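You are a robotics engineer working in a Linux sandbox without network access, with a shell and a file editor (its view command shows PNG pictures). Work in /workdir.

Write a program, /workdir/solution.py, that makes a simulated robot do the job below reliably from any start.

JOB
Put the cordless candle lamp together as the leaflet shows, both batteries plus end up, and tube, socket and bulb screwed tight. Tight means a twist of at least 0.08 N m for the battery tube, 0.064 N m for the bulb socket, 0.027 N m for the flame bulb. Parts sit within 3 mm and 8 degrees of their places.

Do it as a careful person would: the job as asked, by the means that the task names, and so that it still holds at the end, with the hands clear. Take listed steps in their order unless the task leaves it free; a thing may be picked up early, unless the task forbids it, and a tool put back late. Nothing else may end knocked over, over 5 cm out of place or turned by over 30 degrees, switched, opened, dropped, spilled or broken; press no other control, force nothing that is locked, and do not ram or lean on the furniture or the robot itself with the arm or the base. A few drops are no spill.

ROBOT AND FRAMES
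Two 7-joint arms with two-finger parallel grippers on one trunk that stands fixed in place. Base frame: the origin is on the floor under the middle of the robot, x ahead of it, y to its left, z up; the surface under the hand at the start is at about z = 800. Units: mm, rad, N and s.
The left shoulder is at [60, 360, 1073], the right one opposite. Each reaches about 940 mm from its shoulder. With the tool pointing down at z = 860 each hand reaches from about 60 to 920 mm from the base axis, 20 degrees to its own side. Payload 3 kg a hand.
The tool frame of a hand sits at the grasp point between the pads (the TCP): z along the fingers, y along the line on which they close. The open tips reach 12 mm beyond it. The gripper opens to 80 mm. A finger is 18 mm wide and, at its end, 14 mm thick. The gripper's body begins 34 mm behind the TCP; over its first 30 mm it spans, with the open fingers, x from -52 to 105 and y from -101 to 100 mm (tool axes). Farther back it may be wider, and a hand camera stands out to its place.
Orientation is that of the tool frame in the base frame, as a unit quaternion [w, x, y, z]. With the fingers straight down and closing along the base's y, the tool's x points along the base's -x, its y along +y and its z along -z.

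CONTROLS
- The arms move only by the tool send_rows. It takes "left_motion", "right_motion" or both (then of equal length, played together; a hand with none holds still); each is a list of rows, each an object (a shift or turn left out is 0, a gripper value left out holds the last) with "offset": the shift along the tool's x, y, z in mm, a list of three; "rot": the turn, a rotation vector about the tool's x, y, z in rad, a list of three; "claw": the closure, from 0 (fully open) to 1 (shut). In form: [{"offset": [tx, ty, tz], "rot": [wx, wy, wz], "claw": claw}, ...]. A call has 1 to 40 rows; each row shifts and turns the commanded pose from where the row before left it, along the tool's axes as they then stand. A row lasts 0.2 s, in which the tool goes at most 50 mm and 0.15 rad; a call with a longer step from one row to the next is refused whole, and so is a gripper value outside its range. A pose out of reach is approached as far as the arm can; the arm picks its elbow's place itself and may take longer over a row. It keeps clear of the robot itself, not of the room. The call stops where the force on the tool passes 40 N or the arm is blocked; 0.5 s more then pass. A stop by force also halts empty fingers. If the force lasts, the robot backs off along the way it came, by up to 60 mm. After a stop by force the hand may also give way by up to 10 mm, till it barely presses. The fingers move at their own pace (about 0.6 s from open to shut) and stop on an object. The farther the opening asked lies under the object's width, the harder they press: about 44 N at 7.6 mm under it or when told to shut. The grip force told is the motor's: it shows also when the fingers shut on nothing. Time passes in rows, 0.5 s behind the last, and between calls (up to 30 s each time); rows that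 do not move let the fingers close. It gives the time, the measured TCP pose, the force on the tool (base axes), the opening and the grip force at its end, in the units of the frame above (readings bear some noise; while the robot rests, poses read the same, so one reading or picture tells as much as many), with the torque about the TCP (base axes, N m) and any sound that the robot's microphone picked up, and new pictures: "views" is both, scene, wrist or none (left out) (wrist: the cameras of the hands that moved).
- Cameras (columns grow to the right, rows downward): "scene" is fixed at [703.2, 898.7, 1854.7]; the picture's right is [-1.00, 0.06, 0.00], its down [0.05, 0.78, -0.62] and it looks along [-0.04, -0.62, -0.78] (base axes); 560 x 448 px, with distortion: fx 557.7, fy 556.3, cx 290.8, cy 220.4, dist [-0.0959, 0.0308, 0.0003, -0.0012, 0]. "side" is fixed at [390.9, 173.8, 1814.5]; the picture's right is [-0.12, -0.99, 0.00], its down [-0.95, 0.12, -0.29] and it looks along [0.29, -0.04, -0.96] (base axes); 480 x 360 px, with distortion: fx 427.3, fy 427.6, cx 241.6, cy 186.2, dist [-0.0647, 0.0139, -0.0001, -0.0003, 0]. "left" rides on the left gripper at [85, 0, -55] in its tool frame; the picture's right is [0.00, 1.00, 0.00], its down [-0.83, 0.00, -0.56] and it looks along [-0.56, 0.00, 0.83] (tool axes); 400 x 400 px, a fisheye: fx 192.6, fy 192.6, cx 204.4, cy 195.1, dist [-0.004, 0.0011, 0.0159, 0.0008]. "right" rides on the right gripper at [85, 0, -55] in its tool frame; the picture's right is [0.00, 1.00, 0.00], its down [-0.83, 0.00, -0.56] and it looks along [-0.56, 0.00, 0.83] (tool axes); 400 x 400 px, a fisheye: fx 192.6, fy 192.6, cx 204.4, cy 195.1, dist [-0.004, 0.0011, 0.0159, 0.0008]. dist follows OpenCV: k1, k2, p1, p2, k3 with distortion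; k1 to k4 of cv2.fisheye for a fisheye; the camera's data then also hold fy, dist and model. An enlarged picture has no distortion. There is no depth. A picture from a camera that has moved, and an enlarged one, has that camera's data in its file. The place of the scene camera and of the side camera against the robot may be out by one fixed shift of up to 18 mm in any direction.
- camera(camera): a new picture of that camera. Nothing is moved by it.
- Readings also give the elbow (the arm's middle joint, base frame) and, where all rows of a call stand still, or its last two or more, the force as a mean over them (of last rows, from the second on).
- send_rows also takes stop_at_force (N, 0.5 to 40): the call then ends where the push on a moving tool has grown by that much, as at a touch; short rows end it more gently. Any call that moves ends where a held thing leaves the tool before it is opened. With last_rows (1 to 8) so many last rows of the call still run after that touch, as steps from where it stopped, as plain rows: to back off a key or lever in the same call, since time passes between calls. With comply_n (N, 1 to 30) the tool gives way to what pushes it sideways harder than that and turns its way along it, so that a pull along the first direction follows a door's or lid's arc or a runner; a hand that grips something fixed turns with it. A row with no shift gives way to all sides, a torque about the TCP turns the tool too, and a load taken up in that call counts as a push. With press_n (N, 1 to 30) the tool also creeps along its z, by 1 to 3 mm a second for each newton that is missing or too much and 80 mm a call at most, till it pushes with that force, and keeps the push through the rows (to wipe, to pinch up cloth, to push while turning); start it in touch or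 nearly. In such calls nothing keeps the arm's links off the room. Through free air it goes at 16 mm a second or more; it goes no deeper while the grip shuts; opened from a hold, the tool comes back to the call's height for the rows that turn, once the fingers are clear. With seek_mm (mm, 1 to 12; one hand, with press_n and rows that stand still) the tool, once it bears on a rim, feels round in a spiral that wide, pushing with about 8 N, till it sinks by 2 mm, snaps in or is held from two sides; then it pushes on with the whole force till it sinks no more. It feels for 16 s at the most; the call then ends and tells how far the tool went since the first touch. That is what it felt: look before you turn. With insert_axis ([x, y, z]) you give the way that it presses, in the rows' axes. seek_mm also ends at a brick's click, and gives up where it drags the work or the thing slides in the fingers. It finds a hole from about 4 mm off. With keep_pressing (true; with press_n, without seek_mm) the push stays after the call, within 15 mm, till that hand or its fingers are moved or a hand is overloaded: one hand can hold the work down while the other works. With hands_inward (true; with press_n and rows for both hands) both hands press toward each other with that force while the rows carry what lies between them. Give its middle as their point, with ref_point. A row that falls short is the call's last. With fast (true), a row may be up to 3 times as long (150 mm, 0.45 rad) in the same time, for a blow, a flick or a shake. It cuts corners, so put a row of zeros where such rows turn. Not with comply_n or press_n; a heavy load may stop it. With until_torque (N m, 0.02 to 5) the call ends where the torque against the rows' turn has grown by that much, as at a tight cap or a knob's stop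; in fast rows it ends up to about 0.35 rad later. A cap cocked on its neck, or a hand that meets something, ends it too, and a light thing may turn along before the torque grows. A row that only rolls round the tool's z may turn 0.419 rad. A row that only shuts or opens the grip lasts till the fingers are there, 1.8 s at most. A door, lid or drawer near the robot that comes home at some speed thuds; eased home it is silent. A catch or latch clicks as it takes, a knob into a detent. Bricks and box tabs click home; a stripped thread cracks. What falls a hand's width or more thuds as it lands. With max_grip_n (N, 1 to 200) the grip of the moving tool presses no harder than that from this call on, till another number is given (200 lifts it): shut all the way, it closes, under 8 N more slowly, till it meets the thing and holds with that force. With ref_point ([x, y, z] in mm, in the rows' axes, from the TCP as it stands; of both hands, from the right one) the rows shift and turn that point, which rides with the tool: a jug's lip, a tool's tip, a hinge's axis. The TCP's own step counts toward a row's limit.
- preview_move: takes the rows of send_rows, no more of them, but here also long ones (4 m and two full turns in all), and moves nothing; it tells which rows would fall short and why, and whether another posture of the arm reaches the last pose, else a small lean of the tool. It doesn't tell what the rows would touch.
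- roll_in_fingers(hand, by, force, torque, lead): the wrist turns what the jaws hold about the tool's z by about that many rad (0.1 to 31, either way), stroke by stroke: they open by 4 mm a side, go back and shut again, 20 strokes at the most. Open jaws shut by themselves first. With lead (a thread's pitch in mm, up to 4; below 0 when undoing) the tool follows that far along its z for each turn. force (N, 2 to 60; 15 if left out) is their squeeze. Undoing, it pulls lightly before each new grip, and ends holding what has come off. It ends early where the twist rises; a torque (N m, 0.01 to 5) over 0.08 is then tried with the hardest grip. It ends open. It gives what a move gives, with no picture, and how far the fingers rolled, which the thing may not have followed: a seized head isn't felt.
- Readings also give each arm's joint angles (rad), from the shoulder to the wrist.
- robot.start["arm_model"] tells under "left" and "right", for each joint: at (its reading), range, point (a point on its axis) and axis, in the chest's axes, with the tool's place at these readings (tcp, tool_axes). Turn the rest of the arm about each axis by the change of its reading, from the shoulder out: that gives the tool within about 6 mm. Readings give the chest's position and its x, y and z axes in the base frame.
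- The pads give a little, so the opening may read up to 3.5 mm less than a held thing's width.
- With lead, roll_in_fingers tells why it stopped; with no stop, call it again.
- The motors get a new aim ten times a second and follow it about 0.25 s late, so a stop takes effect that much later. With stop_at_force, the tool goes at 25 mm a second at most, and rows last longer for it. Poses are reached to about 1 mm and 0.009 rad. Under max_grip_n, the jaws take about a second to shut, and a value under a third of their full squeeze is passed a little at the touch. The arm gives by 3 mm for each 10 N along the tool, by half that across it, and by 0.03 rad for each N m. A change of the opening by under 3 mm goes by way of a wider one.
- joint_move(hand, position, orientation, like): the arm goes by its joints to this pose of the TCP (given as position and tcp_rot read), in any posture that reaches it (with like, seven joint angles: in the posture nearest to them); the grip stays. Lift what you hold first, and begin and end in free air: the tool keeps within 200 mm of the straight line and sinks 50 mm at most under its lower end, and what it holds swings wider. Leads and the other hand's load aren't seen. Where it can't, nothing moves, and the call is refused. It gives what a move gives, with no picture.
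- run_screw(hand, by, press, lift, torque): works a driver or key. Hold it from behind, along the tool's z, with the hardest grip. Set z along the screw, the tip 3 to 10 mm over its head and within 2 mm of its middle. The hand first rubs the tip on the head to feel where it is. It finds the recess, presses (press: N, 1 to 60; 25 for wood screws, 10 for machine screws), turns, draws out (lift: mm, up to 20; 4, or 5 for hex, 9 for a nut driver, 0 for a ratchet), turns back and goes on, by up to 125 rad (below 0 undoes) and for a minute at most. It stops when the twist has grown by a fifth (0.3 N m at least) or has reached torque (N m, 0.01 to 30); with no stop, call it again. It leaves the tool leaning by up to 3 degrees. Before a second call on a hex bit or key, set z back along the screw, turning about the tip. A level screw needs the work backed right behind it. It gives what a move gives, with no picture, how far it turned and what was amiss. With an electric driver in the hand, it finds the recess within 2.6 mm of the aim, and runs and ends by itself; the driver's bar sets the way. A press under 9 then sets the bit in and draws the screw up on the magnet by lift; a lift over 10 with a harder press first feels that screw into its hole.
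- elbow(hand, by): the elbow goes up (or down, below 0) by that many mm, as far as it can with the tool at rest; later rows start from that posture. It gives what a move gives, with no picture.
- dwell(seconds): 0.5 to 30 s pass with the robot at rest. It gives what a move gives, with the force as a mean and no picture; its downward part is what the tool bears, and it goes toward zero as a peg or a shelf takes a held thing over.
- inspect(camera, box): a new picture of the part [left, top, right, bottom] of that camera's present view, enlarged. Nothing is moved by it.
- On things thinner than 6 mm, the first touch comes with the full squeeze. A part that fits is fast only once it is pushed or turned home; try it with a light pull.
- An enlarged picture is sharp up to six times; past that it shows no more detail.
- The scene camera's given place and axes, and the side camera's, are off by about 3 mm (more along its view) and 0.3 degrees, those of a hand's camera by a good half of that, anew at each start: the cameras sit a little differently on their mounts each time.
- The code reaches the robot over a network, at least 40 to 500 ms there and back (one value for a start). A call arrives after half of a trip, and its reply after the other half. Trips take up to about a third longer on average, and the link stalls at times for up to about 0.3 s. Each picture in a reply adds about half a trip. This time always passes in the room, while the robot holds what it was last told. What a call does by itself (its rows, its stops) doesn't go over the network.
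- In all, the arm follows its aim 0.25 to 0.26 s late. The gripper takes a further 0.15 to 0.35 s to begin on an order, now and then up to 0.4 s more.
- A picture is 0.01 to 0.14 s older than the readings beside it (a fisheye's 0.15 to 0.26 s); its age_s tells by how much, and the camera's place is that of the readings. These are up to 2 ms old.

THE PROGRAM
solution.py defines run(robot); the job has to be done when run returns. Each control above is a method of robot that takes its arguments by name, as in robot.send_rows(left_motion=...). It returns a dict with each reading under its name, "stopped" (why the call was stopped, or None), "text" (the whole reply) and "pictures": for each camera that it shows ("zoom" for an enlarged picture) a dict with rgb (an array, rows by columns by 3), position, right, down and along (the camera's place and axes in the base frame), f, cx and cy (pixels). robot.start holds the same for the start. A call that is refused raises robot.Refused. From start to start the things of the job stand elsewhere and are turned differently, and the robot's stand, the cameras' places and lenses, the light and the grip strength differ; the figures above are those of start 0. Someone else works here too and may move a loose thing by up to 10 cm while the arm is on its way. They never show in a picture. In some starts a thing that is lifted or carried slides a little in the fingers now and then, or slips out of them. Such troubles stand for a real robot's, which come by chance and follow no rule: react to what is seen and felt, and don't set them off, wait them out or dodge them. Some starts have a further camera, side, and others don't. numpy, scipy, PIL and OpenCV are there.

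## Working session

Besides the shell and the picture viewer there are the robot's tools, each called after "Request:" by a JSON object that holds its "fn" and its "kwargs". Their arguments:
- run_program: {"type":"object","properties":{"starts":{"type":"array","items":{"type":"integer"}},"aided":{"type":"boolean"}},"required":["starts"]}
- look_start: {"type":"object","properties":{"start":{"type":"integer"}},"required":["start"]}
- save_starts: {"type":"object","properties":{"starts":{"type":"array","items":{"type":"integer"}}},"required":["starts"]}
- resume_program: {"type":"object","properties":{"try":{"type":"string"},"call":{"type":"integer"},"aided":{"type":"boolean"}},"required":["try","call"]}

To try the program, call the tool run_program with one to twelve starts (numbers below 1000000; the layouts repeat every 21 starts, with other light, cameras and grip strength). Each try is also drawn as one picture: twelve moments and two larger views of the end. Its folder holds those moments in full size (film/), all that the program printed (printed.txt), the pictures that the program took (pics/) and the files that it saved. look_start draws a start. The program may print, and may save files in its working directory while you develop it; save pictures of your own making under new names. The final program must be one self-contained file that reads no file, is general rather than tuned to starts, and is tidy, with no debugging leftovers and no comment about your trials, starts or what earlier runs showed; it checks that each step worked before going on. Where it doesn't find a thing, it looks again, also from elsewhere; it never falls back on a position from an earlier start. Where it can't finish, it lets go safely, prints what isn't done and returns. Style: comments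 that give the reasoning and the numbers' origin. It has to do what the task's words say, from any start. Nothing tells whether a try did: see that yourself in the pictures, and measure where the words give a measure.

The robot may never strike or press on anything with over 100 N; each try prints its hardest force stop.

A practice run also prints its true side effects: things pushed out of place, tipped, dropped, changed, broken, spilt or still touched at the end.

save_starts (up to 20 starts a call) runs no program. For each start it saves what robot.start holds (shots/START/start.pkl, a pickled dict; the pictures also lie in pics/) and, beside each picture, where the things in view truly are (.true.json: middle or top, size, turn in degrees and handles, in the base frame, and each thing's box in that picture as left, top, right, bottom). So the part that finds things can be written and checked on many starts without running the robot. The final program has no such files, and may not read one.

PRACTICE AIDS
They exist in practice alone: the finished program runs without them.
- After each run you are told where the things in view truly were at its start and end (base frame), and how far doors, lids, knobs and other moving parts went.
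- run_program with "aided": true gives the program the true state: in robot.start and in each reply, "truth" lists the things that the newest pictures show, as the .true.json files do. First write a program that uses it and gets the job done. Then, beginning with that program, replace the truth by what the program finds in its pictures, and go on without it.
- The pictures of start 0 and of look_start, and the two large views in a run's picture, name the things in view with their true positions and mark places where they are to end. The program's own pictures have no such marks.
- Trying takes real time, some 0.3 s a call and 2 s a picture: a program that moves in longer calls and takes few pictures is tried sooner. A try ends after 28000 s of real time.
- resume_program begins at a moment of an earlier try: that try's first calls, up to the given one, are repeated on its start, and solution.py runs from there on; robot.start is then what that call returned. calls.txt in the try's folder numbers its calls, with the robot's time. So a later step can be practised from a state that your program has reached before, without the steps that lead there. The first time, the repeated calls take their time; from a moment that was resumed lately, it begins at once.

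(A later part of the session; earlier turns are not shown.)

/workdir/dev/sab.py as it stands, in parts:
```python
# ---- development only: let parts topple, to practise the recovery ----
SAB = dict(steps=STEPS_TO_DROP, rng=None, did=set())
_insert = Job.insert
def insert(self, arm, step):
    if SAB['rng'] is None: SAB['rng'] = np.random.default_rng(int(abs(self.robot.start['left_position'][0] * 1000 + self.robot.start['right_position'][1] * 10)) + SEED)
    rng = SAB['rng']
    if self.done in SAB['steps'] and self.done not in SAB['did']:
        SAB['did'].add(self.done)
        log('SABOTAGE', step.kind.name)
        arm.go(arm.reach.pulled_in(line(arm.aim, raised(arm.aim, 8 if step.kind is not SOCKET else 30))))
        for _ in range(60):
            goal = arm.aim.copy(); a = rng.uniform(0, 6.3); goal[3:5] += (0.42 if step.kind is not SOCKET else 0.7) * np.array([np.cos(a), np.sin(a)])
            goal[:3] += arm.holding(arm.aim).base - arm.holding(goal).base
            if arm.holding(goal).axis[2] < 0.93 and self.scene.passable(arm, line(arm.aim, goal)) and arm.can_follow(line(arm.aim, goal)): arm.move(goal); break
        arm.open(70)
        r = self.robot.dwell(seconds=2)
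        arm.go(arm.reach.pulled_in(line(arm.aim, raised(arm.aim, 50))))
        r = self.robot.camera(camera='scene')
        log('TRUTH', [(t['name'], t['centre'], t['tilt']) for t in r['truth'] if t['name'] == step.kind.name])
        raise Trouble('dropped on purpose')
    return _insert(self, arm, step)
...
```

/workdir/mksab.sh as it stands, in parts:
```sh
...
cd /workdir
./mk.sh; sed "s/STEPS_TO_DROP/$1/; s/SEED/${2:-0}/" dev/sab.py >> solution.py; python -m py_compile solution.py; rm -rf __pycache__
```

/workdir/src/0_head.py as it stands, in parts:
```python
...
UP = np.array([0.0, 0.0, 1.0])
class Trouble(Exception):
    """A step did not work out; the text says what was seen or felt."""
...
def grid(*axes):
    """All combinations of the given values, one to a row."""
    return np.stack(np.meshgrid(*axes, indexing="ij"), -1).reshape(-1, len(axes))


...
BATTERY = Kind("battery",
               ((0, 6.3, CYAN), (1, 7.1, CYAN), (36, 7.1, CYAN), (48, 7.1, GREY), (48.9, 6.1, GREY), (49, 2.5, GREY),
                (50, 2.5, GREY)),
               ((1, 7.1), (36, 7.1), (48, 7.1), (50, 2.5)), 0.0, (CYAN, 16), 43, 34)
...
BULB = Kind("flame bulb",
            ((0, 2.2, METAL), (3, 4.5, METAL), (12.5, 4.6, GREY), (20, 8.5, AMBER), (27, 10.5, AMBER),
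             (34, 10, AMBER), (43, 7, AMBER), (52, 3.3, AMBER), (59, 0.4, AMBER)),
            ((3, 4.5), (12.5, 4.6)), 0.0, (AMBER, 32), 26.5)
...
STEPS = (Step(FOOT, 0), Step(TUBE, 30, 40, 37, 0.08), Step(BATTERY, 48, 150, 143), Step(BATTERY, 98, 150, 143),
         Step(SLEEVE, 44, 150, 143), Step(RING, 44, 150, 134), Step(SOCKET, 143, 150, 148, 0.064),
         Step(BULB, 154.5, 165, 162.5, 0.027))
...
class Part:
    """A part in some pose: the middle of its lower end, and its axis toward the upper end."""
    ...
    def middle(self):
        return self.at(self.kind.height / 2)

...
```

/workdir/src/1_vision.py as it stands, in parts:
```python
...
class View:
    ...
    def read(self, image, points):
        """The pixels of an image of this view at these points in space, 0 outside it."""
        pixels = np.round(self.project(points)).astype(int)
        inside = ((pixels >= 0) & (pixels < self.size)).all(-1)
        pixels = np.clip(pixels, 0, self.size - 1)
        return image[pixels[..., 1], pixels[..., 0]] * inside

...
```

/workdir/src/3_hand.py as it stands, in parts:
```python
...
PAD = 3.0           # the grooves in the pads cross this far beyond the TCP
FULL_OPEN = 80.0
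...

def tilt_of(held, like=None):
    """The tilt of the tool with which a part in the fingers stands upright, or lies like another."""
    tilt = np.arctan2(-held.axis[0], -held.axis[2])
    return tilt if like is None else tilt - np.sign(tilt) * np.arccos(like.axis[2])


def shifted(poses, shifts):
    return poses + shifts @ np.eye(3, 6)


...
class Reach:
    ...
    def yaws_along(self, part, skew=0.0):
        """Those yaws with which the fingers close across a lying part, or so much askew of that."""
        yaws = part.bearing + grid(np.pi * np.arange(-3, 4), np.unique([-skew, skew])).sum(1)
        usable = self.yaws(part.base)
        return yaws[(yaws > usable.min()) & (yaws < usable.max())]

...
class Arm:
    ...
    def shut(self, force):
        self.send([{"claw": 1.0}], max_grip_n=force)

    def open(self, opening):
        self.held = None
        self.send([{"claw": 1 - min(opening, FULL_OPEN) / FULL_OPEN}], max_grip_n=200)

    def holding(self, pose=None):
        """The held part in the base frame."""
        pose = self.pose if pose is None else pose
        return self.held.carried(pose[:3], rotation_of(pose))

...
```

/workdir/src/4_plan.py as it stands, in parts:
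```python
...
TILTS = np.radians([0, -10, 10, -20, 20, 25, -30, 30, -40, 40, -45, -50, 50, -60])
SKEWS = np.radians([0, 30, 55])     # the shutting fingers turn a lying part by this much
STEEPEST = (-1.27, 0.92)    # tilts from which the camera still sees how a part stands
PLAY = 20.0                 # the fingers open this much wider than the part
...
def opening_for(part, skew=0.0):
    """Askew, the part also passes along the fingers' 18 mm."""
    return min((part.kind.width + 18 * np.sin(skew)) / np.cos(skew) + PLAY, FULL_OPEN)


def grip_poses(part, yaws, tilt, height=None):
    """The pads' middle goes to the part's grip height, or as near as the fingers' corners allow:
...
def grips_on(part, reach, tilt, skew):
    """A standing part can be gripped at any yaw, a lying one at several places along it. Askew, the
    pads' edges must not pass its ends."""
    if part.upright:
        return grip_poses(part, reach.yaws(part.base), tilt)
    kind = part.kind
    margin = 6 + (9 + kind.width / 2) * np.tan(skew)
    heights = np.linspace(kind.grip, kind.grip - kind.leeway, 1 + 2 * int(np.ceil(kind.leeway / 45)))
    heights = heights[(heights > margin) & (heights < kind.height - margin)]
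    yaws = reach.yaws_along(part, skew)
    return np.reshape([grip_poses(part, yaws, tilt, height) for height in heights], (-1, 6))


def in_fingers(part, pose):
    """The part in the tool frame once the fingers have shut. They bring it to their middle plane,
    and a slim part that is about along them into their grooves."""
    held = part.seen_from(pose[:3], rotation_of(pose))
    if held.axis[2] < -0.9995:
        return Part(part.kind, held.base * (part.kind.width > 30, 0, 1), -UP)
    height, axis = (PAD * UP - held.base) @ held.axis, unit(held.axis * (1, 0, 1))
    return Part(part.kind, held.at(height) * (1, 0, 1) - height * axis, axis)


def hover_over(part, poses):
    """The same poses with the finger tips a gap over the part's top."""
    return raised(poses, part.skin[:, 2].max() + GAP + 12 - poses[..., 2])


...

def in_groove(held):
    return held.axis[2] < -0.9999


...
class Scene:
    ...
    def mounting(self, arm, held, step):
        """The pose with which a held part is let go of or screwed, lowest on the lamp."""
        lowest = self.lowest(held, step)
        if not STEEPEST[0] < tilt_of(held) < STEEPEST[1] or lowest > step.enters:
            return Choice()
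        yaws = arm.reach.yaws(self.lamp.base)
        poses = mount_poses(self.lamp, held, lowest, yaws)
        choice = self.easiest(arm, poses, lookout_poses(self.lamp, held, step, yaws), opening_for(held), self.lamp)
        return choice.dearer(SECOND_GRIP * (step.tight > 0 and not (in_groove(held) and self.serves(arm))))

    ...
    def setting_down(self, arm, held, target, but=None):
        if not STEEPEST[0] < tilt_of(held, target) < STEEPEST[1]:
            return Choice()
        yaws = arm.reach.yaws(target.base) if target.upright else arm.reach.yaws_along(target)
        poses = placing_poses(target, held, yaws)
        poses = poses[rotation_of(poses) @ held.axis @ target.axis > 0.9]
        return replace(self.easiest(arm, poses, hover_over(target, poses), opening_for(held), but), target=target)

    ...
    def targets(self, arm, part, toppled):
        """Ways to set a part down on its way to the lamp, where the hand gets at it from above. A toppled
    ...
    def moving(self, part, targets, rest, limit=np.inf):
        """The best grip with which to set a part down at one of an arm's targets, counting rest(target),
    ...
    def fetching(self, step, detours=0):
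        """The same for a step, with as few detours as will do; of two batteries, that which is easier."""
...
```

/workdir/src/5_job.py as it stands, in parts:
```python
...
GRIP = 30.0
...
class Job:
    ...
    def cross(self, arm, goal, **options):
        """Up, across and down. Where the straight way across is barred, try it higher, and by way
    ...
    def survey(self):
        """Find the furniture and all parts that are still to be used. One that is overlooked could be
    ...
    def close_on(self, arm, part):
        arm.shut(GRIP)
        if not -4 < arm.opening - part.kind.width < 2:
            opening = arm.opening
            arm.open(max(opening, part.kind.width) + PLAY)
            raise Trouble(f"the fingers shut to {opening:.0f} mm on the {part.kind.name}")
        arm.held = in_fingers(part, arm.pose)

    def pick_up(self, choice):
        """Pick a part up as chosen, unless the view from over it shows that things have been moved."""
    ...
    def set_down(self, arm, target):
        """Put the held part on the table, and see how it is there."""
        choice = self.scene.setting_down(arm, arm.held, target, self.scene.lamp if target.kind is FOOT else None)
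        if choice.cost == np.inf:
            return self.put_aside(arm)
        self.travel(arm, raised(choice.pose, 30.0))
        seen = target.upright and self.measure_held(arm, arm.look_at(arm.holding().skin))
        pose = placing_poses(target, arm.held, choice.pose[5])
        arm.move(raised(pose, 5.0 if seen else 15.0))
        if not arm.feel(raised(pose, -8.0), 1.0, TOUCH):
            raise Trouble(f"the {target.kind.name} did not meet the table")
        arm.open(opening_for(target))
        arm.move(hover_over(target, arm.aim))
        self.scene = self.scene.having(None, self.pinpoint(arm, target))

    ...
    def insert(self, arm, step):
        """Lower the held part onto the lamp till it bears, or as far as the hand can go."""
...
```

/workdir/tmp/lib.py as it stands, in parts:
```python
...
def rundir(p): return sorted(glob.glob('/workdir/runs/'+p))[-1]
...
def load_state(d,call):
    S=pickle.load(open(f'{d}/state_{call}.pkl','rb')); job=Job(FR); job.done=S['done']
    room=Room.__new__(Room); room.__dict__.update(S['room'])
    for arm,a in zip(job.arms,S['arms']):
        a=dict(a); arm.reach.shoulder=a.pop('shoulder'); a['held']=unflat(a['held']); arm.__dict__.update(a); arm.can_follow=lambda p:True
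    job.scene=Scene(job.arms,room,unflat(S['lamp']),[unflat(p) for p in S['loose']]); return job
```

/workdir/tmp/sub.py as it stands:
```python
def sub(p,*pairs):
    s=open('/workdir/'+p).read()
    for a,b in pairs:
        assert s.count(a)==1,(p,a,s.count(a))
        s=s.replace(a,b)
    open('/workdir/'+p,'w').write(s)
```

```bash
cd /workdir; python - <<'EOF'
import sys; sys.path.insert(0,'tmp')
from sub import sub
sub('src/3_hand.py',
("""def tilt_of(held, like=None):
    \"\"\"The tilt of the tool with which a part in the fingers stands upright, or lies like another.\"\"\"
    tilt = np.arctan2(-held.axis[0], -held.axis[2])
""","""def by_ends(held):
    return abs(held.axis[1]) > 0.95


def tilt_of(held, like=None):
    \"\"\"The tilt of the tool with which a part in the fingers stands upright, or lies like another.\"\"\"
    tilt = 0.0 if by_ends(held) else np.arctan2(-held.axis[0], -held.axis[2])
"""))
sub('src/4_plan.py',
("""SKEWS = np.radians([0, 30, 55])     # the shutting fingers turn a lying part by this much
""","""SKEWS = np.radians([0, 30, 55, 90])     # the shutting fingers turn a lying part, or take it by its ends
"""),
("""    \"\"\"A standing part can be gripped at any yaw, a lying one at several places along it. Askew, the
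    pads' edges must not pass its ends.\"\"\"
""","""    \"\"\"A standing part can be gripped at any yaw, a lying one at several places along it. Askew, the
    pads' edges must not pass its ends. Those of a short part may also be taken off the pads' middle.\"\"\"
"""),
("""    kind = part.kind
    margin = 6 + (9 + kind.width / 2) * np.tan(skew)
    heights = np.linspace(kind.grip, kind.grip - kind.leeway, 1 + 2 * int(np.ceil(kind.leeway / 45)))
    heights = heights[(heights > margin) & (heights < kind.height - margin)]
    yaws = reach.yaws_along(part, skew)
    return np.reshape([grip_poses(part, yaws, tilt, height) for height in heights], (-1, 6))
""","""    kind, yaws = part.kind, reach.yaws_along(part, skew)
    if skew < SKEWS[-1]:
        margin = 6 + (9 + kind.width / 2) * np.tan(skew)
        heights = np.linspace(kind.grip, kind.grip - kind.leeway, 1 + 2 * int(np.ceil(kind.leeway / 45)))
        poses = [grip_poses(part, yaws, tilt, height) for height in heights if margin < height < kind.height - margin]
    else:
        poses = [grip_poses(part.shifted(aside * np.cross(UP, part.axis)), yaws, tilt, kind.height / 2)
                 for aside in (0, -6, 6) if kind.height + PLAY < FULL_OPEN]
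    return np.reshape(poses, (-1, 6))
"""),
("""    height, axis = (PAD * UP""","""    if by_ends(held):
        axis = held.axis.round()
        return Part(part.kind, held.middle * (1, 0, 1) - part.kind.height / 2 * axis, axis)
    height, axis = (PAD * UP"""),
("""        if not STEEPEST[0] < tilt_of(held) < STEEPEST[1] or lowest > step.enters:""",
"""        if not STEEPEST[0] < tilt_of(held) < STEEPEST[1] or lowest > step.enters or by_ends(held):"""),
("""        yaws = arm.reach.yaws(target.base) if target.upright else arm.reach.yaws_along(target)
""","""        skew = SKEWS[-1] * by_ends(held)
        yaws = arm.reach.yaws(target.base) if target.upright else arm.reach.yaws_along(target, skew)
"""),
("hover_over(target, poses), opening_for(held), but)","hover_over(target, poses), opening_for(held, skew), but)"),
("""np.diff""","""np.diff""") if False else ("def in_groove(held):","def in_groove(held):"))
sub('src/3_hand.py',("""        yaws = part.bearing + grid(np.pi * np.arange(-3, 4), np.unique([-skew, skew])).sum(1)
""","""        yaws = part.bearing + np.unique(grid(np.pi * np.arange(-3, 4), [-skew, skew]).sum(1).round(6))
"""))
sub('src/5_job.py',
("""        arm.shut(GRIP)
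        if not -4 < arm.opening - part.kind.width < 2:
            opening = arm.opening
            arm.open(max(opening, part.kind.width) + PLAY)
            raise Trouble(f"the fingers shut to {opening:.0f} mm on the {part.kind.name}")
        arm.held = in_fingers(part, arm.pose)
""","""        before = arm.opening
        arm.shut(GRIP)
        held, opening = in_fingers(part, arm.pose), arm.opening
        if not -4 < opening - (part.kind.height if by_ends(held) else part.kind.width) < 2:
            arm.open(before)
            raise Trouble(f"the fingers shut to {opening:.0f} mm on the {part.kind.name}")
        arm.held = held
"""),
("        arm.open(opening_for(target))\n","        arm.open(arm.opening + PLAY)\n"))
sub('dev/sab.py',("        raise Trouble('dropped on purpose')","""        if ENDS and step.kind in (BATTERY, BULB):
            self.survey(); sc = self.scene
            for part in [p for p in sc.loose if not p.upright and p.kind is step.kind]:
                keep_ = SKEWS.copy(); SKEWS[:] = np.pi / 2
                c = sc.moving(part, {a: list(sc.targets(a, part, True)) for a in self.arms}, lambda t: 0.0); SKEWS[:] = keep_
                if c.cost < np.inf:
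                    self.pick_up(c)
                    if self.holder: self.set_down(self.holder, c.target)
        raise Trouble('dropped on purpose')"""),("SAB = dict(","ENDS = True\nSAB = dict("),
("if arm.holding(goal).axis[2] < 0.93 and","if arm.holding(goal).axis[2] < 0.93 and abs(arm.holding(goal).axis[0]) > 0.3 and"))
EOF
OMP_NUM_THREADS=1 python - <<'EOF'
exec(open('/workdir/tmp/lib.py').read())
for r in ('027_start52','027_start54'):
    d=rundir(r); n=max(int(f.split('_')[-1][:-4]) for f in glob.glob(d+'/state_*'))
    job=load_state(d,n); sc=job.scene; st=STEPS[job.done]
    t0=time.time(); c=sc.fetching(st,2); print(c.cost,c.pose,c.opening,c.target and (c.target.middle,c.target.axis),time.time()-t0)
EOF
OMP_NUM_THREADS=1 OPENBLAS_NUM_THREADS=1 timeout 500 python tmp/t_case.py | cut -c1-110 | grep -E "bulb|battery \(|NONE"; ./mksab.sh "(2,3,7)"
```

```text
inf None None None 6.647344589233398
405.1610274970341 [ 750.7 -384.8  814.7    0.     0.2   -0.2] 80.0 (array([ 682. , -151. ,  810.5]), array([-0.9, -0.3,  0. ])) 17.56133008003235
0 battery tube (905.7, -82.5, 281) NONE<5s>
1 battery (655.4, 142.1, 172) l0:226<17s>o34[batt_]r20:33<1s>o34
1 candle sleeve (876.8, 12, 151) NONE<8s>
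1 flame bulb (754.6, 9, 133) r20:293<7s>o54[bulb_]r20:58<1s>o41
2 flame bulb (658.4, -39.5, 149) l20:117<1s>o54
3 battery (943, -168.2, 136) NONE<7s>
5 battery (733.8, -254.5, 228) r-10:289<11s>o34[batt_]r20:81<1s>o34
6 candle sleeve (919.4, -321.7, 277) NONE<6s>
7 battery tube (867.4, -278.4, 276) NONE<10s>
8 flame bulb (891.6, -201.5, 284) r-20:406<15s>o80[bulb_]r20:56<0s>o41
10 battery (859.1, -257.8, 102) r-40:124<1s>o47
12 battery (881.4, -335.6, 272) r20:377<16s>o80[batt_]r20:31<0s>o34
```

Request:
{"fn": "run_program", "kwargs": {"starts": [52,54,59,60], "aided": true}}

```text
start 52: the program ran to its end; ended at 1325 s after 586 calls; force stops 0; side effects: none; picture: runs/028_start52/film.png
truly, at the start (base frame, mm): weighted lamp foot middle [713.0, 31.0, 820.0], turned -15.0 degrees; battery middle [631.0, 101.0, 825.0], turned -78.0 degrees; battery middle [857.0, -289.0, 825.0], turned 78.0 degrees; candle sleeve middle [767.0, -93.0, 848.0], turned -59.0 degrees; holly ring middle [650.0, 294.0, 808.0], turned -20.0 degrees; battery tube middle [611.0, -65.0, 860.0], turned 76.0 degrees; bulb socket middle [601.0, 211.0, 811.0], turned 114.0 degrees; flame bulb middle [758.0, -199.0, 829.0], turned -30.0 degrees; drilled parts block middle [680.0, -200.0, 810.0], turned -90.0 degrees; leaflet middle [830.0, 329.0, 933.0], turned -92.0 degrees
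truly, at the end (base frame, mm): weighted lamp foot middle [715.0, 27.0, 820.0], turned -10.0 degrees; battery middle [715.0, 26.0, 923.0], turned 135.0 degrees; battery middle [714.0, 27.0, 873.0], turned 164.0 degrees; candle sleeve middle [715.0, 27.0, 892.0], turned -2.0 degrees; holly ring middle [715.0, 27.0, 852.0], turned -53.0 degrees; battery tube middle [715.0, 27.0, 890.0], turned 103.0 degrees; bulb socket middle [715.0, 27.0, 954.0], turned 100.0 degrees; flame bulb middle [732.0, -146.0, 811.0], turned 31.0 degrees
truly, parts that move: top wrapping sideboard drawer slides from 0 (shut) to 308 (open) mm: 0 at the start, 0 to 0 on the way, 0 at the end; right wrapping sideboard door turns from 0 (shut) to 108 (open) degrees: 0 at the start, 0 to 0 on the way, 0 at the end; middle wrapping sideboard drawer slides from 0 (shut) to 308 (open) mm: 0 at the start, 0 to 0 on the way, 0 at the end
Step 3, attempt 1: dropped on purpose.
Step 4, attempt 1: dropped on purpose.
Step 4, attempt 2: the lamp is not where it was.
Step 4, attempt 3: the lamp is not where it was.
Step 8, attempt 1: the flame bulb is not where it was.
Step 8, attempt 2: there is no way to bring the flame bulb to the lamp.
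Step 8, attempt 3: there is no way to bring the flame bulb to the lamp.
Step 8, attempt 4: there is no way to bring the flame bulb to the lamp.
Step 8, attempt 5: there is no way to bring the flame bulb to the lamp.
Step 8, attempt 6: there is no way to bring the flame bulb to the lamp.
Step 8, attempt 7: there is no way to bring the flame bulb to the lamp.
Step 8, attempt 8: there is no way to bring the flame bulb to the lamp.
Step 8, attempt 9: there is no way to bring the flame bulb to the lamp.
Not done: flame bulb.
robot time 1324 s, calls 586, real 1348 s

start 54: the program ran to its end; ended at 1113 s after 463 calls; force stops 0; side effects: none; picture: runs/028_start54/film.png
truly, at the start (base frame, mm): weighted lamp foot middle [835.0, -158.0, 820.0], turned 31.0 degrees; battery middle [871.0, -306.0, 825.0], turned 73.0 degrees; battery middle [668.0, -87.0, 825.0], turned -111.0 degrees; candle sleeve middle [659.0, -173.0, 848.0], turned 111.0 degrees; holly ring middle [624.0, 235.0, 808.0], turned -113.0 degrees; battery tube middle [791.0, -319.0, 860.0], turned 143.0 degrees; bulb socket middle [625.0, -80.0, 811.0], turned -124.0 degrees; flame bulb middle [828.0, -386.0, 829.0], turned -48.0 degrees; leaflet middle [827.0, 142.0, 933.0], turned -90.0 degrees; drilled parts block middle [680.0, -350.0, 810.0], turned -90.0 degrees; tissue box middle [729.0, 551.0, 836.0], turned -72.0 degrees
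truly, at the end (base frame, mm): weighted lamp foot middle [626.0, 121.0, 820.0], turned 42.0 degrees; battery middle [626.0, 121.0, 873.0], turned 134.0 degrees; battery middle [626.0, 121.0, 923.0], turned -35.0 degrees; candle sleeve middle [626.0, 121.0, 892.0], turned 113.0 degrees; holly ring middle [627.0, 120.0, 852.0], turned -130.0 degrees; battery tube middle [626.0, 121.0, 890.0], turned 164.0 degrees; bulb socket middle [626.0, 121.0, 954.0], turned -125.0 degrees; flame bulb middle [626.0, 121.0, 984.0], turned -155.0 degrees; drilled parts block middle [680.0, -350.0, 810.0], turned -90.0 degrees; tissue box middle [729.0, 551.0, 836.0], turned -72.0 degrees
truly, parts that move: top wrapping sideboard drawer slides from 0 (shut) to 308 (open) mm: 0 at the start, 0 to 0 on the way, 0 at the end; middle wrapping sideboard drawer slides from 0 (shut) to 308 (open) mm: 0 at the start, 0 to 0 on the way, 0 at the end; right wrapping sideboard door turns from 0 (shut) to 108 (open) degrees: 0 at the start, 0 to 0 on the way, 0 at the end
Step 3, attempt 1: dropped on purpose.
Step 4, attempt 1: dropped on purpose.
Step 8, attempt 1: dropped on purpose.
The lamp is together.
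robot time 1112 s, calls 463, real 1149 s

start 59: the program ran to its end; ended at 1114 s after 489 calls; force stops 0; side effects: none; picture: runs/028_start59/film.png
truly, at the start (base frame, mm): weighted lamp foot middle [747.0, -35.0, 820.0], turned -28.0 degrees; battery middle [895.0, -56.0, 825.0], turned -39.0 degrees; battery middle [777.0, -218.0, 825.0], turned -74.0 degrees; candle sleeve middle [590.0, -208.0, 848.0], turned 5.0 degrees; holly ring middle [621.0, -69.0, 808.0], turned 23.0 degrees; battery tube middle [609.0, 105.0, 860.0], turned 60.0 degrees; bulb socket middle [686.0, 236.0, 811.0], turned 153.0 degrees; flame bulb middle [795.0, -258.0, 829.0], turned 160.0 degrees; drilled parts block middle [680.0, -250.0, 810.0], turned -90.0 degrees; leaflet middle [834.0, 265.0, 933.0], turned -90.0 degrees
truly, at the end (base frame, mm): weighted lamp foot middle [626.0, 20.0, 820.0], turned -37.0 degrees; battery middle [626.0, 19.0, 873.0], turned -36.0 degrees; battery middle [626.0, 19.0, 923.0], turned 142.0 degrees; candle sleeve middle [626.0, 20.0, 892.0], turned -11.0 degrees; holly ring middle [627.0, 20.0, 852.0], turned 4.0 degrees; battery tube middle [626.0, 20.0, 890.0], turned 25.0 degrees; bulb socket middle [626.0, 20.0, 954.0], turned 40.0 degrees; flame bulb middle [626.0, 20.0, 984.0], turned 129.0 degrees; tissue box middle [729.0, 651.0, 836.0], turned -72.0 degrees
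truly, parts that move: top wrapping sideboard drawer slides from 0 (shut) to 308 (open) mm: 0 at the start, 0 to 0 on the way, 0 at the end; right wrapping sideboard door turns from 0 (shut) to 108 (open) degrees: 0 at the start, 0 to 0 on the way, 0 at the end; middle wrapping sideboard drawer slides from 0 (shut) to 308 (open) mm: 0 at the start, 0 to 0 on the way, 0 at the end
Step 3, attempt 1: dropped on purpose.
Step 4, attempt 1: dropped on purpose.
Step 4, attempt 2: the battery is not where it was.
Step 4, attempt 3: the battery is not where it was.
Step 8, attempt 1: dropped on purpose.
The lamp is together.
robot time 1114 s, calls 489, real 1171 s

start 60: the program ran to its end; ended at 864 s after 450 calls; force stops 0; side effects: none; picture: runs/028_start60/film.png
truly, at the start (base frame, mm): weighted lamp foot middle [617.0, -104.0, 820.0], turned 34.0 degrees; battery middle [809.0, -402.0, 825.0], turned -114.0 degrees; battery middle [575.0, -310.0, 825.0], turned 150.0 degrees; candle sleeve middle [675.0, 4.0, 848.0], turned -47.0 degrees; holly ring middle [869.0, -97.0, 808.0], turned 103.0 degrees; battery tube middle [773.0, -94.0, 860.0], turned 73.0 degrees; bulb socket middle [668.0, 75.0, 811.0], turned -28.0 degrees; flame bulb middle [739.0, -40.0, 829.0], turned 89.0 degrees; leaflet middle [831.0, 215.0, 933.0], turned -92.0 degrees; drilled parts block middle [680.0, -300.0, 810.0], turned -90.0 degrees
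truly, at the end (base frame, mm): weighted lamp foot middle [790.0, -277.0, 820.0], turned 4.0 degrees; battery middle [790.0, -277.0, 923.0], turned 138.0 degrees; battery middle [791.0, -277.0, 873.0], turned 149.0 degrees; candle sleeve middle [790.0, -278.0, 892.0], turned -63.0 degrees; holly ring middle [790.0, -277.0, 852.0], turned 99.0 degrees; battery tube middle [790.0, -277.0, 890.0], turned 57.0 degrees; bulb socket middle [790.0, -277.0, 954.0], turned 0.0 degrees; flame bulb middle [790.0, -277.0, 984.0], turned -136.0 degrees; drilled parts block middle [680.0, -309.0, 810.0], turned -89.0 degrees; tissue box middle [729.0, 602.0, 836.0], turned -72.0 degrees
truly, parts that move: top wrapping sideboard drawer slides from 0 (shut) to 308 (open) mm: 0 at the start, 0 to 0 on the way, 0 at the end; right wrapping sideboard door turns from 0 (shut) to 108 (open) degrees: 0 at the start, 0 to 0 on the way, 0 at the end
Step 3, attempt 1: dropped on purpose.
Step 4, attempt 1: dropped on purpose.
Step 8, attempt 1: dropped on purpose.
The lamp is together.
robot time 864 s, calls 450, real 995 s
```

```bash
cd /workdir; python - <<'EOF'
import pickle,glob
d='runs/028_start60'; last=None
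for f in sorted(glob.glob(d+'/v*.pkl')):
    T=[t for t in pickle.load(open(f,'rb'))['truth'] or [] if 'block' in t['name']]
    if T and T[0]['centre']!=last: last=T[0]['centre']; print(f,last,T[0]['size'])
EOF
grep -E "leant|trouble in (ins|pick|set)|SABOT|TRUTH|heard" runs/028_start60/log.txt | cut -c1-120; grep -h "w 7[89]\|w 80" -A1 runs/028_start*/log.txt | grep "max_grip_n': 30" | cut -c1-100; grep -B4 "trouble in insert the lamp" runs/028_start52/log.txt runs/027_start57/log.txt -h| grep -E "fit" | cut -c1-170;  grep -B1 "trouble in pick_up" runs/028_start5[29]/log.txt -h| grep -E "fit" | cut -c1-170
```

```text
runs/028_start60/v001.pkl [680.0, -300.0, 810.0] [200.0, 60.0, 20.0]
runs/028_start60/v045.pkl [680.0, -309.0, 810.0] [200.0, 60.0, 20.0]
 84   181 SABOTAGE battery
 91   189 TRUTH [('battery', [783.0, -404.0, 807.0], 90), ('battery', [575.0, -310.0, 825.0], 0)]
173   333 SABOTAGE battery
178   340 TRUTH [('battery', [653.0, -141.0, 807.0], 90), ('battery', [791.0, -278.0, 873.0], 0)]
342   662 SABOTAGE flame bulb
349   670 TRUTH [('flame bulb', [712.0, -47.0, 811.0], 90)]
104   258   . r n=1 {'max_grip_n': 30.0} [614.9 107.7 812.6] F [0.4 0.1 0.4] Tz -0.02 w 49.5 j 0.61 
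192   458   . l n=1 {'max_grip_n': 30.0} [600.1  82.1 812.7] F [0.1 0.4 0.4] Tz 0.03 w 49.3 j -0.03 
414   954   . r n=1 {'max_grip_n': 30.0} [ 792.1 -228.5  813.7] F [0.6 0.1 0.6] Tz 0.01 w 58.1 j -0.
212   498   . l n=1 {'max_grip_n': 30.0} [602.1  13.6 813.2] F [ 0.3 -0.4 -0.7] Tz -0.01 w 49.3 j 0.
385   899   . r n=1 {'max_grip_n': 30.0} [ 792.6 -377.   814.3] F [-1.3  0.5  2.8] Tz 0.02 w 57.9 j 
118   273   . r n=1 {'max_grip_n': 30.0} [ 778.7 -236.5  813.7] F [ 0.2  0.3 -0.3] Tz -0.02 w 49.1 j
207   460   . r n=1 {'max_grip_n': 30.0} [767.5 -97.3 813.9] F [-0.1 -0.8 -0.4] Tz -0.04 w 49.3 j 0.
118   236   . r n=1 {'max_grip_n': 30.0} [ 783.7 -411.5  815.6] F [ 0.3  0.8 -0.1] Tz 0.02 w 49.0 j 
205   386   . r n=1 {'max_grip_n': 30.0} [ 653.8 -135.2  812.6] F [-0.2 -0.6 -0.1] Tz 0.02 w 49.1 j 
374   712   . l n=1 {'max_grip_n': 30.0} [713.4 -53.1 814. ] F [0.4 0.2 0.2] Tz -0.01 w 58.3 j 0.24 
236   554 #22 v63 fit1 battery moved [-0.  -0.  -6.2] s=0.43 like=0.99/0.86 err [ 3.8 -0.1 -1.2] tilt 0/11 local [-32.9   0.   33.8] -54.5
236   554 #23 v63 fit1s battery moved [-0.5  0.1 -8. ] s=0.43 like=0.70/0.86 err [ 3.6 -0.1 -3. ] tilt 1/11 local [-34.6   0.   34.4] -55.3
236   554 #24 v63 fit2 lamp moved [ 0.2 -0.2  0. ] s=0.23 like=0.64/0.60 err [-0.3  0.6  0. ] tilt 0/0 local [-173.4   -0.2  110.3] -54.5
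240   559 #25 v65 fit1 battery moved [-0.  -0.  -0.9] s=0.44 like=1.00/0.86 err [ 3.9 -0.2 -1.1] tilt 0/11 local [-33.6   0.   34.3] -54.5
240   559 #26 v65 fit1s battery moved [-1.5  0.3 -1.8] s=0.38 like=0.50/0.86 err [ 3.2 -0.1 -2.1] tilt 2/11 local [-35.3   0.   33.6] -56.5
240   559 #27 v65 fit2 lamp moved [-8.6  6.1  0. ] s=0.18 like=0.31/0.71 err [-9.1  6.9  0. ] tilt 0/0 local [-183.2   -4.2  106.8] -54.5
208   377 #24 v54 fit1 candle sleeve moved [-0.  -0.  -6.9] s=0.19 like=0.39/0.85 err [ -1.3 -12.7  -6.9] tilt 0/164 local [-68.7  -0.   27.7] -70.0
208   377 #25 v54 fit1s candle sleeve moved [ 0.3  3.8 -7.9] s=0.24 like=0.44/0.85 err [ -1.2 -11.7  -8. ] tilt 3/164 local [-70.9   0.   24.4] -73.3
208   377 #26 v54 fit2 lamp moved [-2.9  8.1  0. ] s=0.06 like=-0.26/0.54 err [-3.3  7.8  0. ] tilt 0/0 local [-227.5    3.1   50.5] -70.1
238   528 #23 v65 fit2s battery moved [-0.2 -1.8  0. ] s=0.49 like=0.14/1.00 err [1.  0.7 0.1] tilt 90/90 local [-30.1  -1.9  46.3] -70.0
260   575 #24 v75 fit2s battery moved [ 1.  -2.1  0. ] s=0.44 like=0.17/1.00 err [1.4 0.7 0.1] tilt 90/90 local [-29.2  -2.9  47.1] -69.9
```

```bash
cd /workdir && wc -l src/*.py && cat mk.sh && cat src/0_head.py
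```

```text
  238 src/0_head.py
  291 src/1_vision.py
  168 src/2_room.py
  327 src/3_hand.py
  295 src/4_plan.py
  400 src/5_job.py
 1719 total
#!/bin/sh
cd /workdir
if [ "$1" = final ]; then cat src/[0-9]*.py > solution.py; else cat src/[0-9]*.py dev/show.py dev/debug.py > solution.py; fi
python -m py_compile solution.py && python -m pyflakes solution.py 2>/dev/null | head; rm -rf __pycache__
"""Put the cordless candle lamp together in the order of its leaflet.

The hand cameras find the parts on the sideboard. Each part is gripped, measured in the
fingers, set on the lamp by touch, screwed tight where it has a thread, and then looked at.
All lengths are in mm, angles in rad, forces in N and torques in N m.
"""
import itertools
from contextlib import suppress
from dataclasses import dataclass, replace
from functools import cache, cached_property

import cv2
import numpy as np
from scipy.spatial.transform import Rotation

TABLE = 800.0                      # height of the sideboard's top, from the task
UP = np.array([0.0, 0.0, 1.0])


class Trouble(Exception):
    """A step did not work out; the text says what was seen or felt."""


def unit(vector):
    return vector / np.maximum(np.linalg.norm(vector, axis=-1, keepdims=True), 1e-9)


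def turn(rotation_vector):
    return Rotation.from_rotvec(rotation_vector).as_matrix()


def heading(angle):
    return np.stack([np.cos(angle), np.sin(angle), 0.0 * angle], -1)


def spokes(angles, sides):
    return np.stack([np.cos(angles), np.sin(angles)], -1) @ sides


def square_to(vectors, axes):
    """The unit vectors along what is left of these vectors without their share along the axes."""
    return unit(vectors - axes * np.sum(vectors * axes, -1, keepdims=True))


def grid(*axes):
    """All combinations of the given values, one to a row."""
    return np.stack(np.meshgrid(*axes, indexing="ij"), -1).reshape(-1, len(axes))


def span(reach, step):
    """Values from -reach to reach, zero among them, at most a step apart."""
    count = int(np.ceil(reach / step))
    return np.linspace(-reach, reach, 2 * count + 1)


# ---------------------------------------------------------------------------------------------
# The parts
# ---------------------------------------------------------------------------------------------

# Colours are bits, so that a surface can allow several. Upright metal mirrors the blue top and
# the room, which takes it anywhere between brass, olive and grey.
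BLUE, CYAN, GREY, BRASS, WOOD, AMBER, GREEN, RED = (1 << bit for bit in range(8))
METAL = BRASS | GREY | GREEN
GOLD = BRASS | GREEN               # the fringe of a highlight on brass
HOLLY = GREEN | RED | CYAN         # leaves, berries, and dark leaves against the top
ANY = 255


@dataclass(frozen=True)
class Kind:
    """A part's shape: all of them are round about one axis. Heights count from its lower end."""
    name: str
    outline: tuple      # (height, radius, colour of the stretch that ends here), bottom to top
    rims: tuple         # (height, radius) of the circles that show as sharp edges
    bore: float         # radius of the opening in its upper end
    mark: tuple         # (colour, height) of the patch by which it is spotted
    grip: float         # height at which the pads' middle takes it
    leeway: float = 0.0     # they can take it this much lower when it lies on its side
    slope: float = 0.0      # of its axis when it does, from the outline

    @property
    def height(self):
        return self.outline[-1][0]

    @property
    def widest(self):
        return max(point[1] for point in self.outline)

    @property
    def topples(self):
        """Whether it can come to rest on its side; the flat parts fall back."""
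        return self.height > 1.5 * self.widest

    @property
    def width(self):
        return 2 * self.radius(self.grip)

    def radius(self, height):
        heights, radii, _ = zip(*self.outline)
        return np.interp(height, heights, radii, left=0.0, right=0.0)


# The sizes were measured on enlarged side views of the parts.
FOOT = Kind("foot",
            ((0, 47, METAL), (4, 47, METAL), (7, 43, GOLD), (16, 16, GOLD), (22, 12.5, GOLD),
             (27, 17, GOLD), (30, 17, GOLD), (30.1, 3.7, GOLD), (40, 3.7, GOLD)),
            ((4, 47), (30, 17), (40, 3.7)), 0.0, (BRASS, 10), 28.5)
TUBE = Kind("battery tube",
            ((0, 16, METAL), (13.9, 16, METAL), (14, 16, BRASS), (14.1, 9.5, BRASS), (120, 9.5, GREY)),
            ((0, 16), (14, 16), (120, 9.3), (120, 8)), 8.0, (BRASS, 14), 107, 80, -0.06)
BATTERY = Kind("battery",
               ((0, 6.3, CYAN), (1, 7.1, CYAN), (36, 7.1, CYAN), (48, 7.1, GREY), (48.9, 6.1, GREY), (49, 2.5, GREY),
                (50, 2.5, GREY)),
               ((1, 7.1), (36, 7.1), (48, 7.1), (50, 2.5)), 0.0, (CYAN, 16), 43, 34)
SLEEVE = Kind("candle sleeve",
              ((0, 12.5, RED), (96, 12.5, RED)),
              ((0, 12.5), (96, 12.5), (96, 10.5)), 10.5, (RED, 48), 84, 72)
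RING = Kind("holly ring",
            ((0, 26, HOLLY), (14.6, 26, HOLLY)),
            ((14.6, 26), (14.6, 13.45), (0, 13.45)), 13.45, (GREEN, 11), 10.5)
SOCKET = Kind("bulb socket",
              ((0, 13, METAL), (18, 13, METAL), (22, 9, BRASS)),
              ((0, 13), (18, 13), (22, 9), (22, 5.5)), 5.5, (BRASS, 20), 11)
BULB = Kind("flame bulb",
            ((0, 2.2, METAL), (3, 4.5, METAL), (12.5, 4.6, GREY), (20, 8.5, AMBER), (27, 10.5, AMBER),
             (34, 10, AMBER), (43, 7, AMBER), (52, 3.3, AMBER), (59, 0.4, AMBER)),
            ((3, 4.5), (12.5, 4.6)), 0.0, (AMBER, 32), 26.5)


@dataclass(frozen=True)
class Step:
    """A step of the leaflet. Heights are those of the part's lower end over the table."""
    kind: Kind
    seat: float             # in the finished lamp
    meets: float = 0.0      # level with the top of what is built so far
    enters: float = 0.0     # below this it has found its way on or in
    tight: float = 0.0      # the twist that the task asks for, if it has a thread


# The heights follow from the parts' sizes and from how deep they go into each other.
STEPS = (Step(FOOT, 0), Step(TUBE, 30, 40, 37, 0.08), Step(BATTERY, 48, 150, 143), Step(BATTERY, 98, 150, 143),
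         Step(SLEEVE, 44, 150, 143), Step(RING, 44, 150, 134), Step(SOCKET, 143, 150, 148, 0.064),
         Step(BULB, 154.5, 165, 162.5, 0.027))


@cache
def built(count):
    """The lamp after so many steps, as one shape: at each height, that of the widest part."""
    steps = STEPS[:count]
    levels = sorted({step.seat + point[0] for step in steps for point in step.kind.outline})
    outline = []
    for low, high in zip(levels, levels[1:]):
        middle = (low + high) / 2
        outer = max(steps, key=lambda step: step.kind.radius(middle - step.seat))
        colour = next(point[2] for point in outer.kind.outline if outer.seat + point[0] > middle)
        ledge = colour | (outline[-1][2] if outline else 0)
        outline += [(height, outer.kind.radius(height - outer.seat), tint)
                    for height, tint in ((low + 0.01, ledge), (high - 0.01, colour))]
    rims = [(step.seat + height, radius) for step in steps for height, radius in step.kind.rims]
    return replace(FOOT, name="lamp", outline=tuple(outline), rims=tuple(rims), bore=outer.kind.bore) if count > 1 else FOOT


@dataclass(frozen=True, eq=False)
class Part:
    """A part in some pose: the middle of its lower end, and its axis toward the upper end."""
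    kind: Kind
    base: np.ndarray
    axis: np.ndarray

    def at(self, height):
        return self.base + np.multiply.outer(height, self.axis)

    @property
    def middle(self):
        return self.at(self.kind.height / 2)

    @property
    def upright(self):
        return self.axis[2] > 0.98

    @property
    def bearing(self):
        return np.arctan2(self.axis[1], self.axis[0])

    def shifted(self, shift):
        return replace(self, base=self.base + shift)

    def swung(self, rotation_vector, pivot):
        swing = turn(rotation_vector)
        return Part(self.kind, pivot + swing @ (self.base - pivot), swing @ self.axis)

    def carried(self, position, rotation):
        """The same part, given in a tool's frame, in the frame in which the tool has this pose."""
        return Part(self.kind, position + rotation @ self.base, rotation @ self.axis)

    def seen_from(self, position, rotation):
        return Part(self.kind, (self.base - position) @ rotation, self.axis @ rotation)

    def sides(self, toward):
        """Two unit vectors square to the axis and to each other, the first facing `toward`."""
        first = square_to(toward, self.axis)
        return np.array([first, np.cross(self.axis, first)])

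    @cached_property
    def any_sides(self):
        return self.sides(np.eye(3)[np.abs(self.axis).argmin()])

    def circle(self, height, radius, count=20):
        return self.at(height) + radius * spokes(np.arange(count) * 2 * np.pi / count, self.any_sides)

    @cached_property
    def skin(self):
        """Points on the surface, about 9 mm apart: closer than the thinnest piece of a hand."""
        heights = np.union1d([point[0] for point in self.kind.outline], np.arange(0, self.kind.height, 9.0))
        return np.vstack([self.circle(height, radius, max(8, int(0.7 * radius)))
                          for height, radius in zip(heights, self.kind.radius(heights))])

    def contains(self, points, margin=0.0):
        height = (points - self.base) @ self.axis
        radius = self.kind.radius(height)
        return (radius > 0) & (np.linalg.norm(points - self.at(height), axis=-1) < radius + margin)

    def blocks(self, points):
        """Whether these points lie well within the part's wall, not in its bore."""
        off_axis = np.linalg.norm(np.cross(points - self.base, self.axis), axis=-1)
        return self.contains(points, -0.3) & (off_axis > self.kind.bore + 0.3 * (self.kind.bore > 0))


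def standing(kind, x, y, height=0.0):
    return Part(kind, np.array([x, y, TABLE + height]), UP)


def lying(kind, x, y, bearing):
    """A part on its side, with its middle over a place and its upper end toward a bearing."""
    run, rise = np.cos(kind.slope) * heading(bearing), np.sin(kind.slope)
    height = max(radius * np.cos(kind.slope) - along * rise for along, radius, _ in kind.outline)
    return Part(kind, np.array([x, y, TABLE + height]) - kind.height / 2 * run, run + rise * UP)
```

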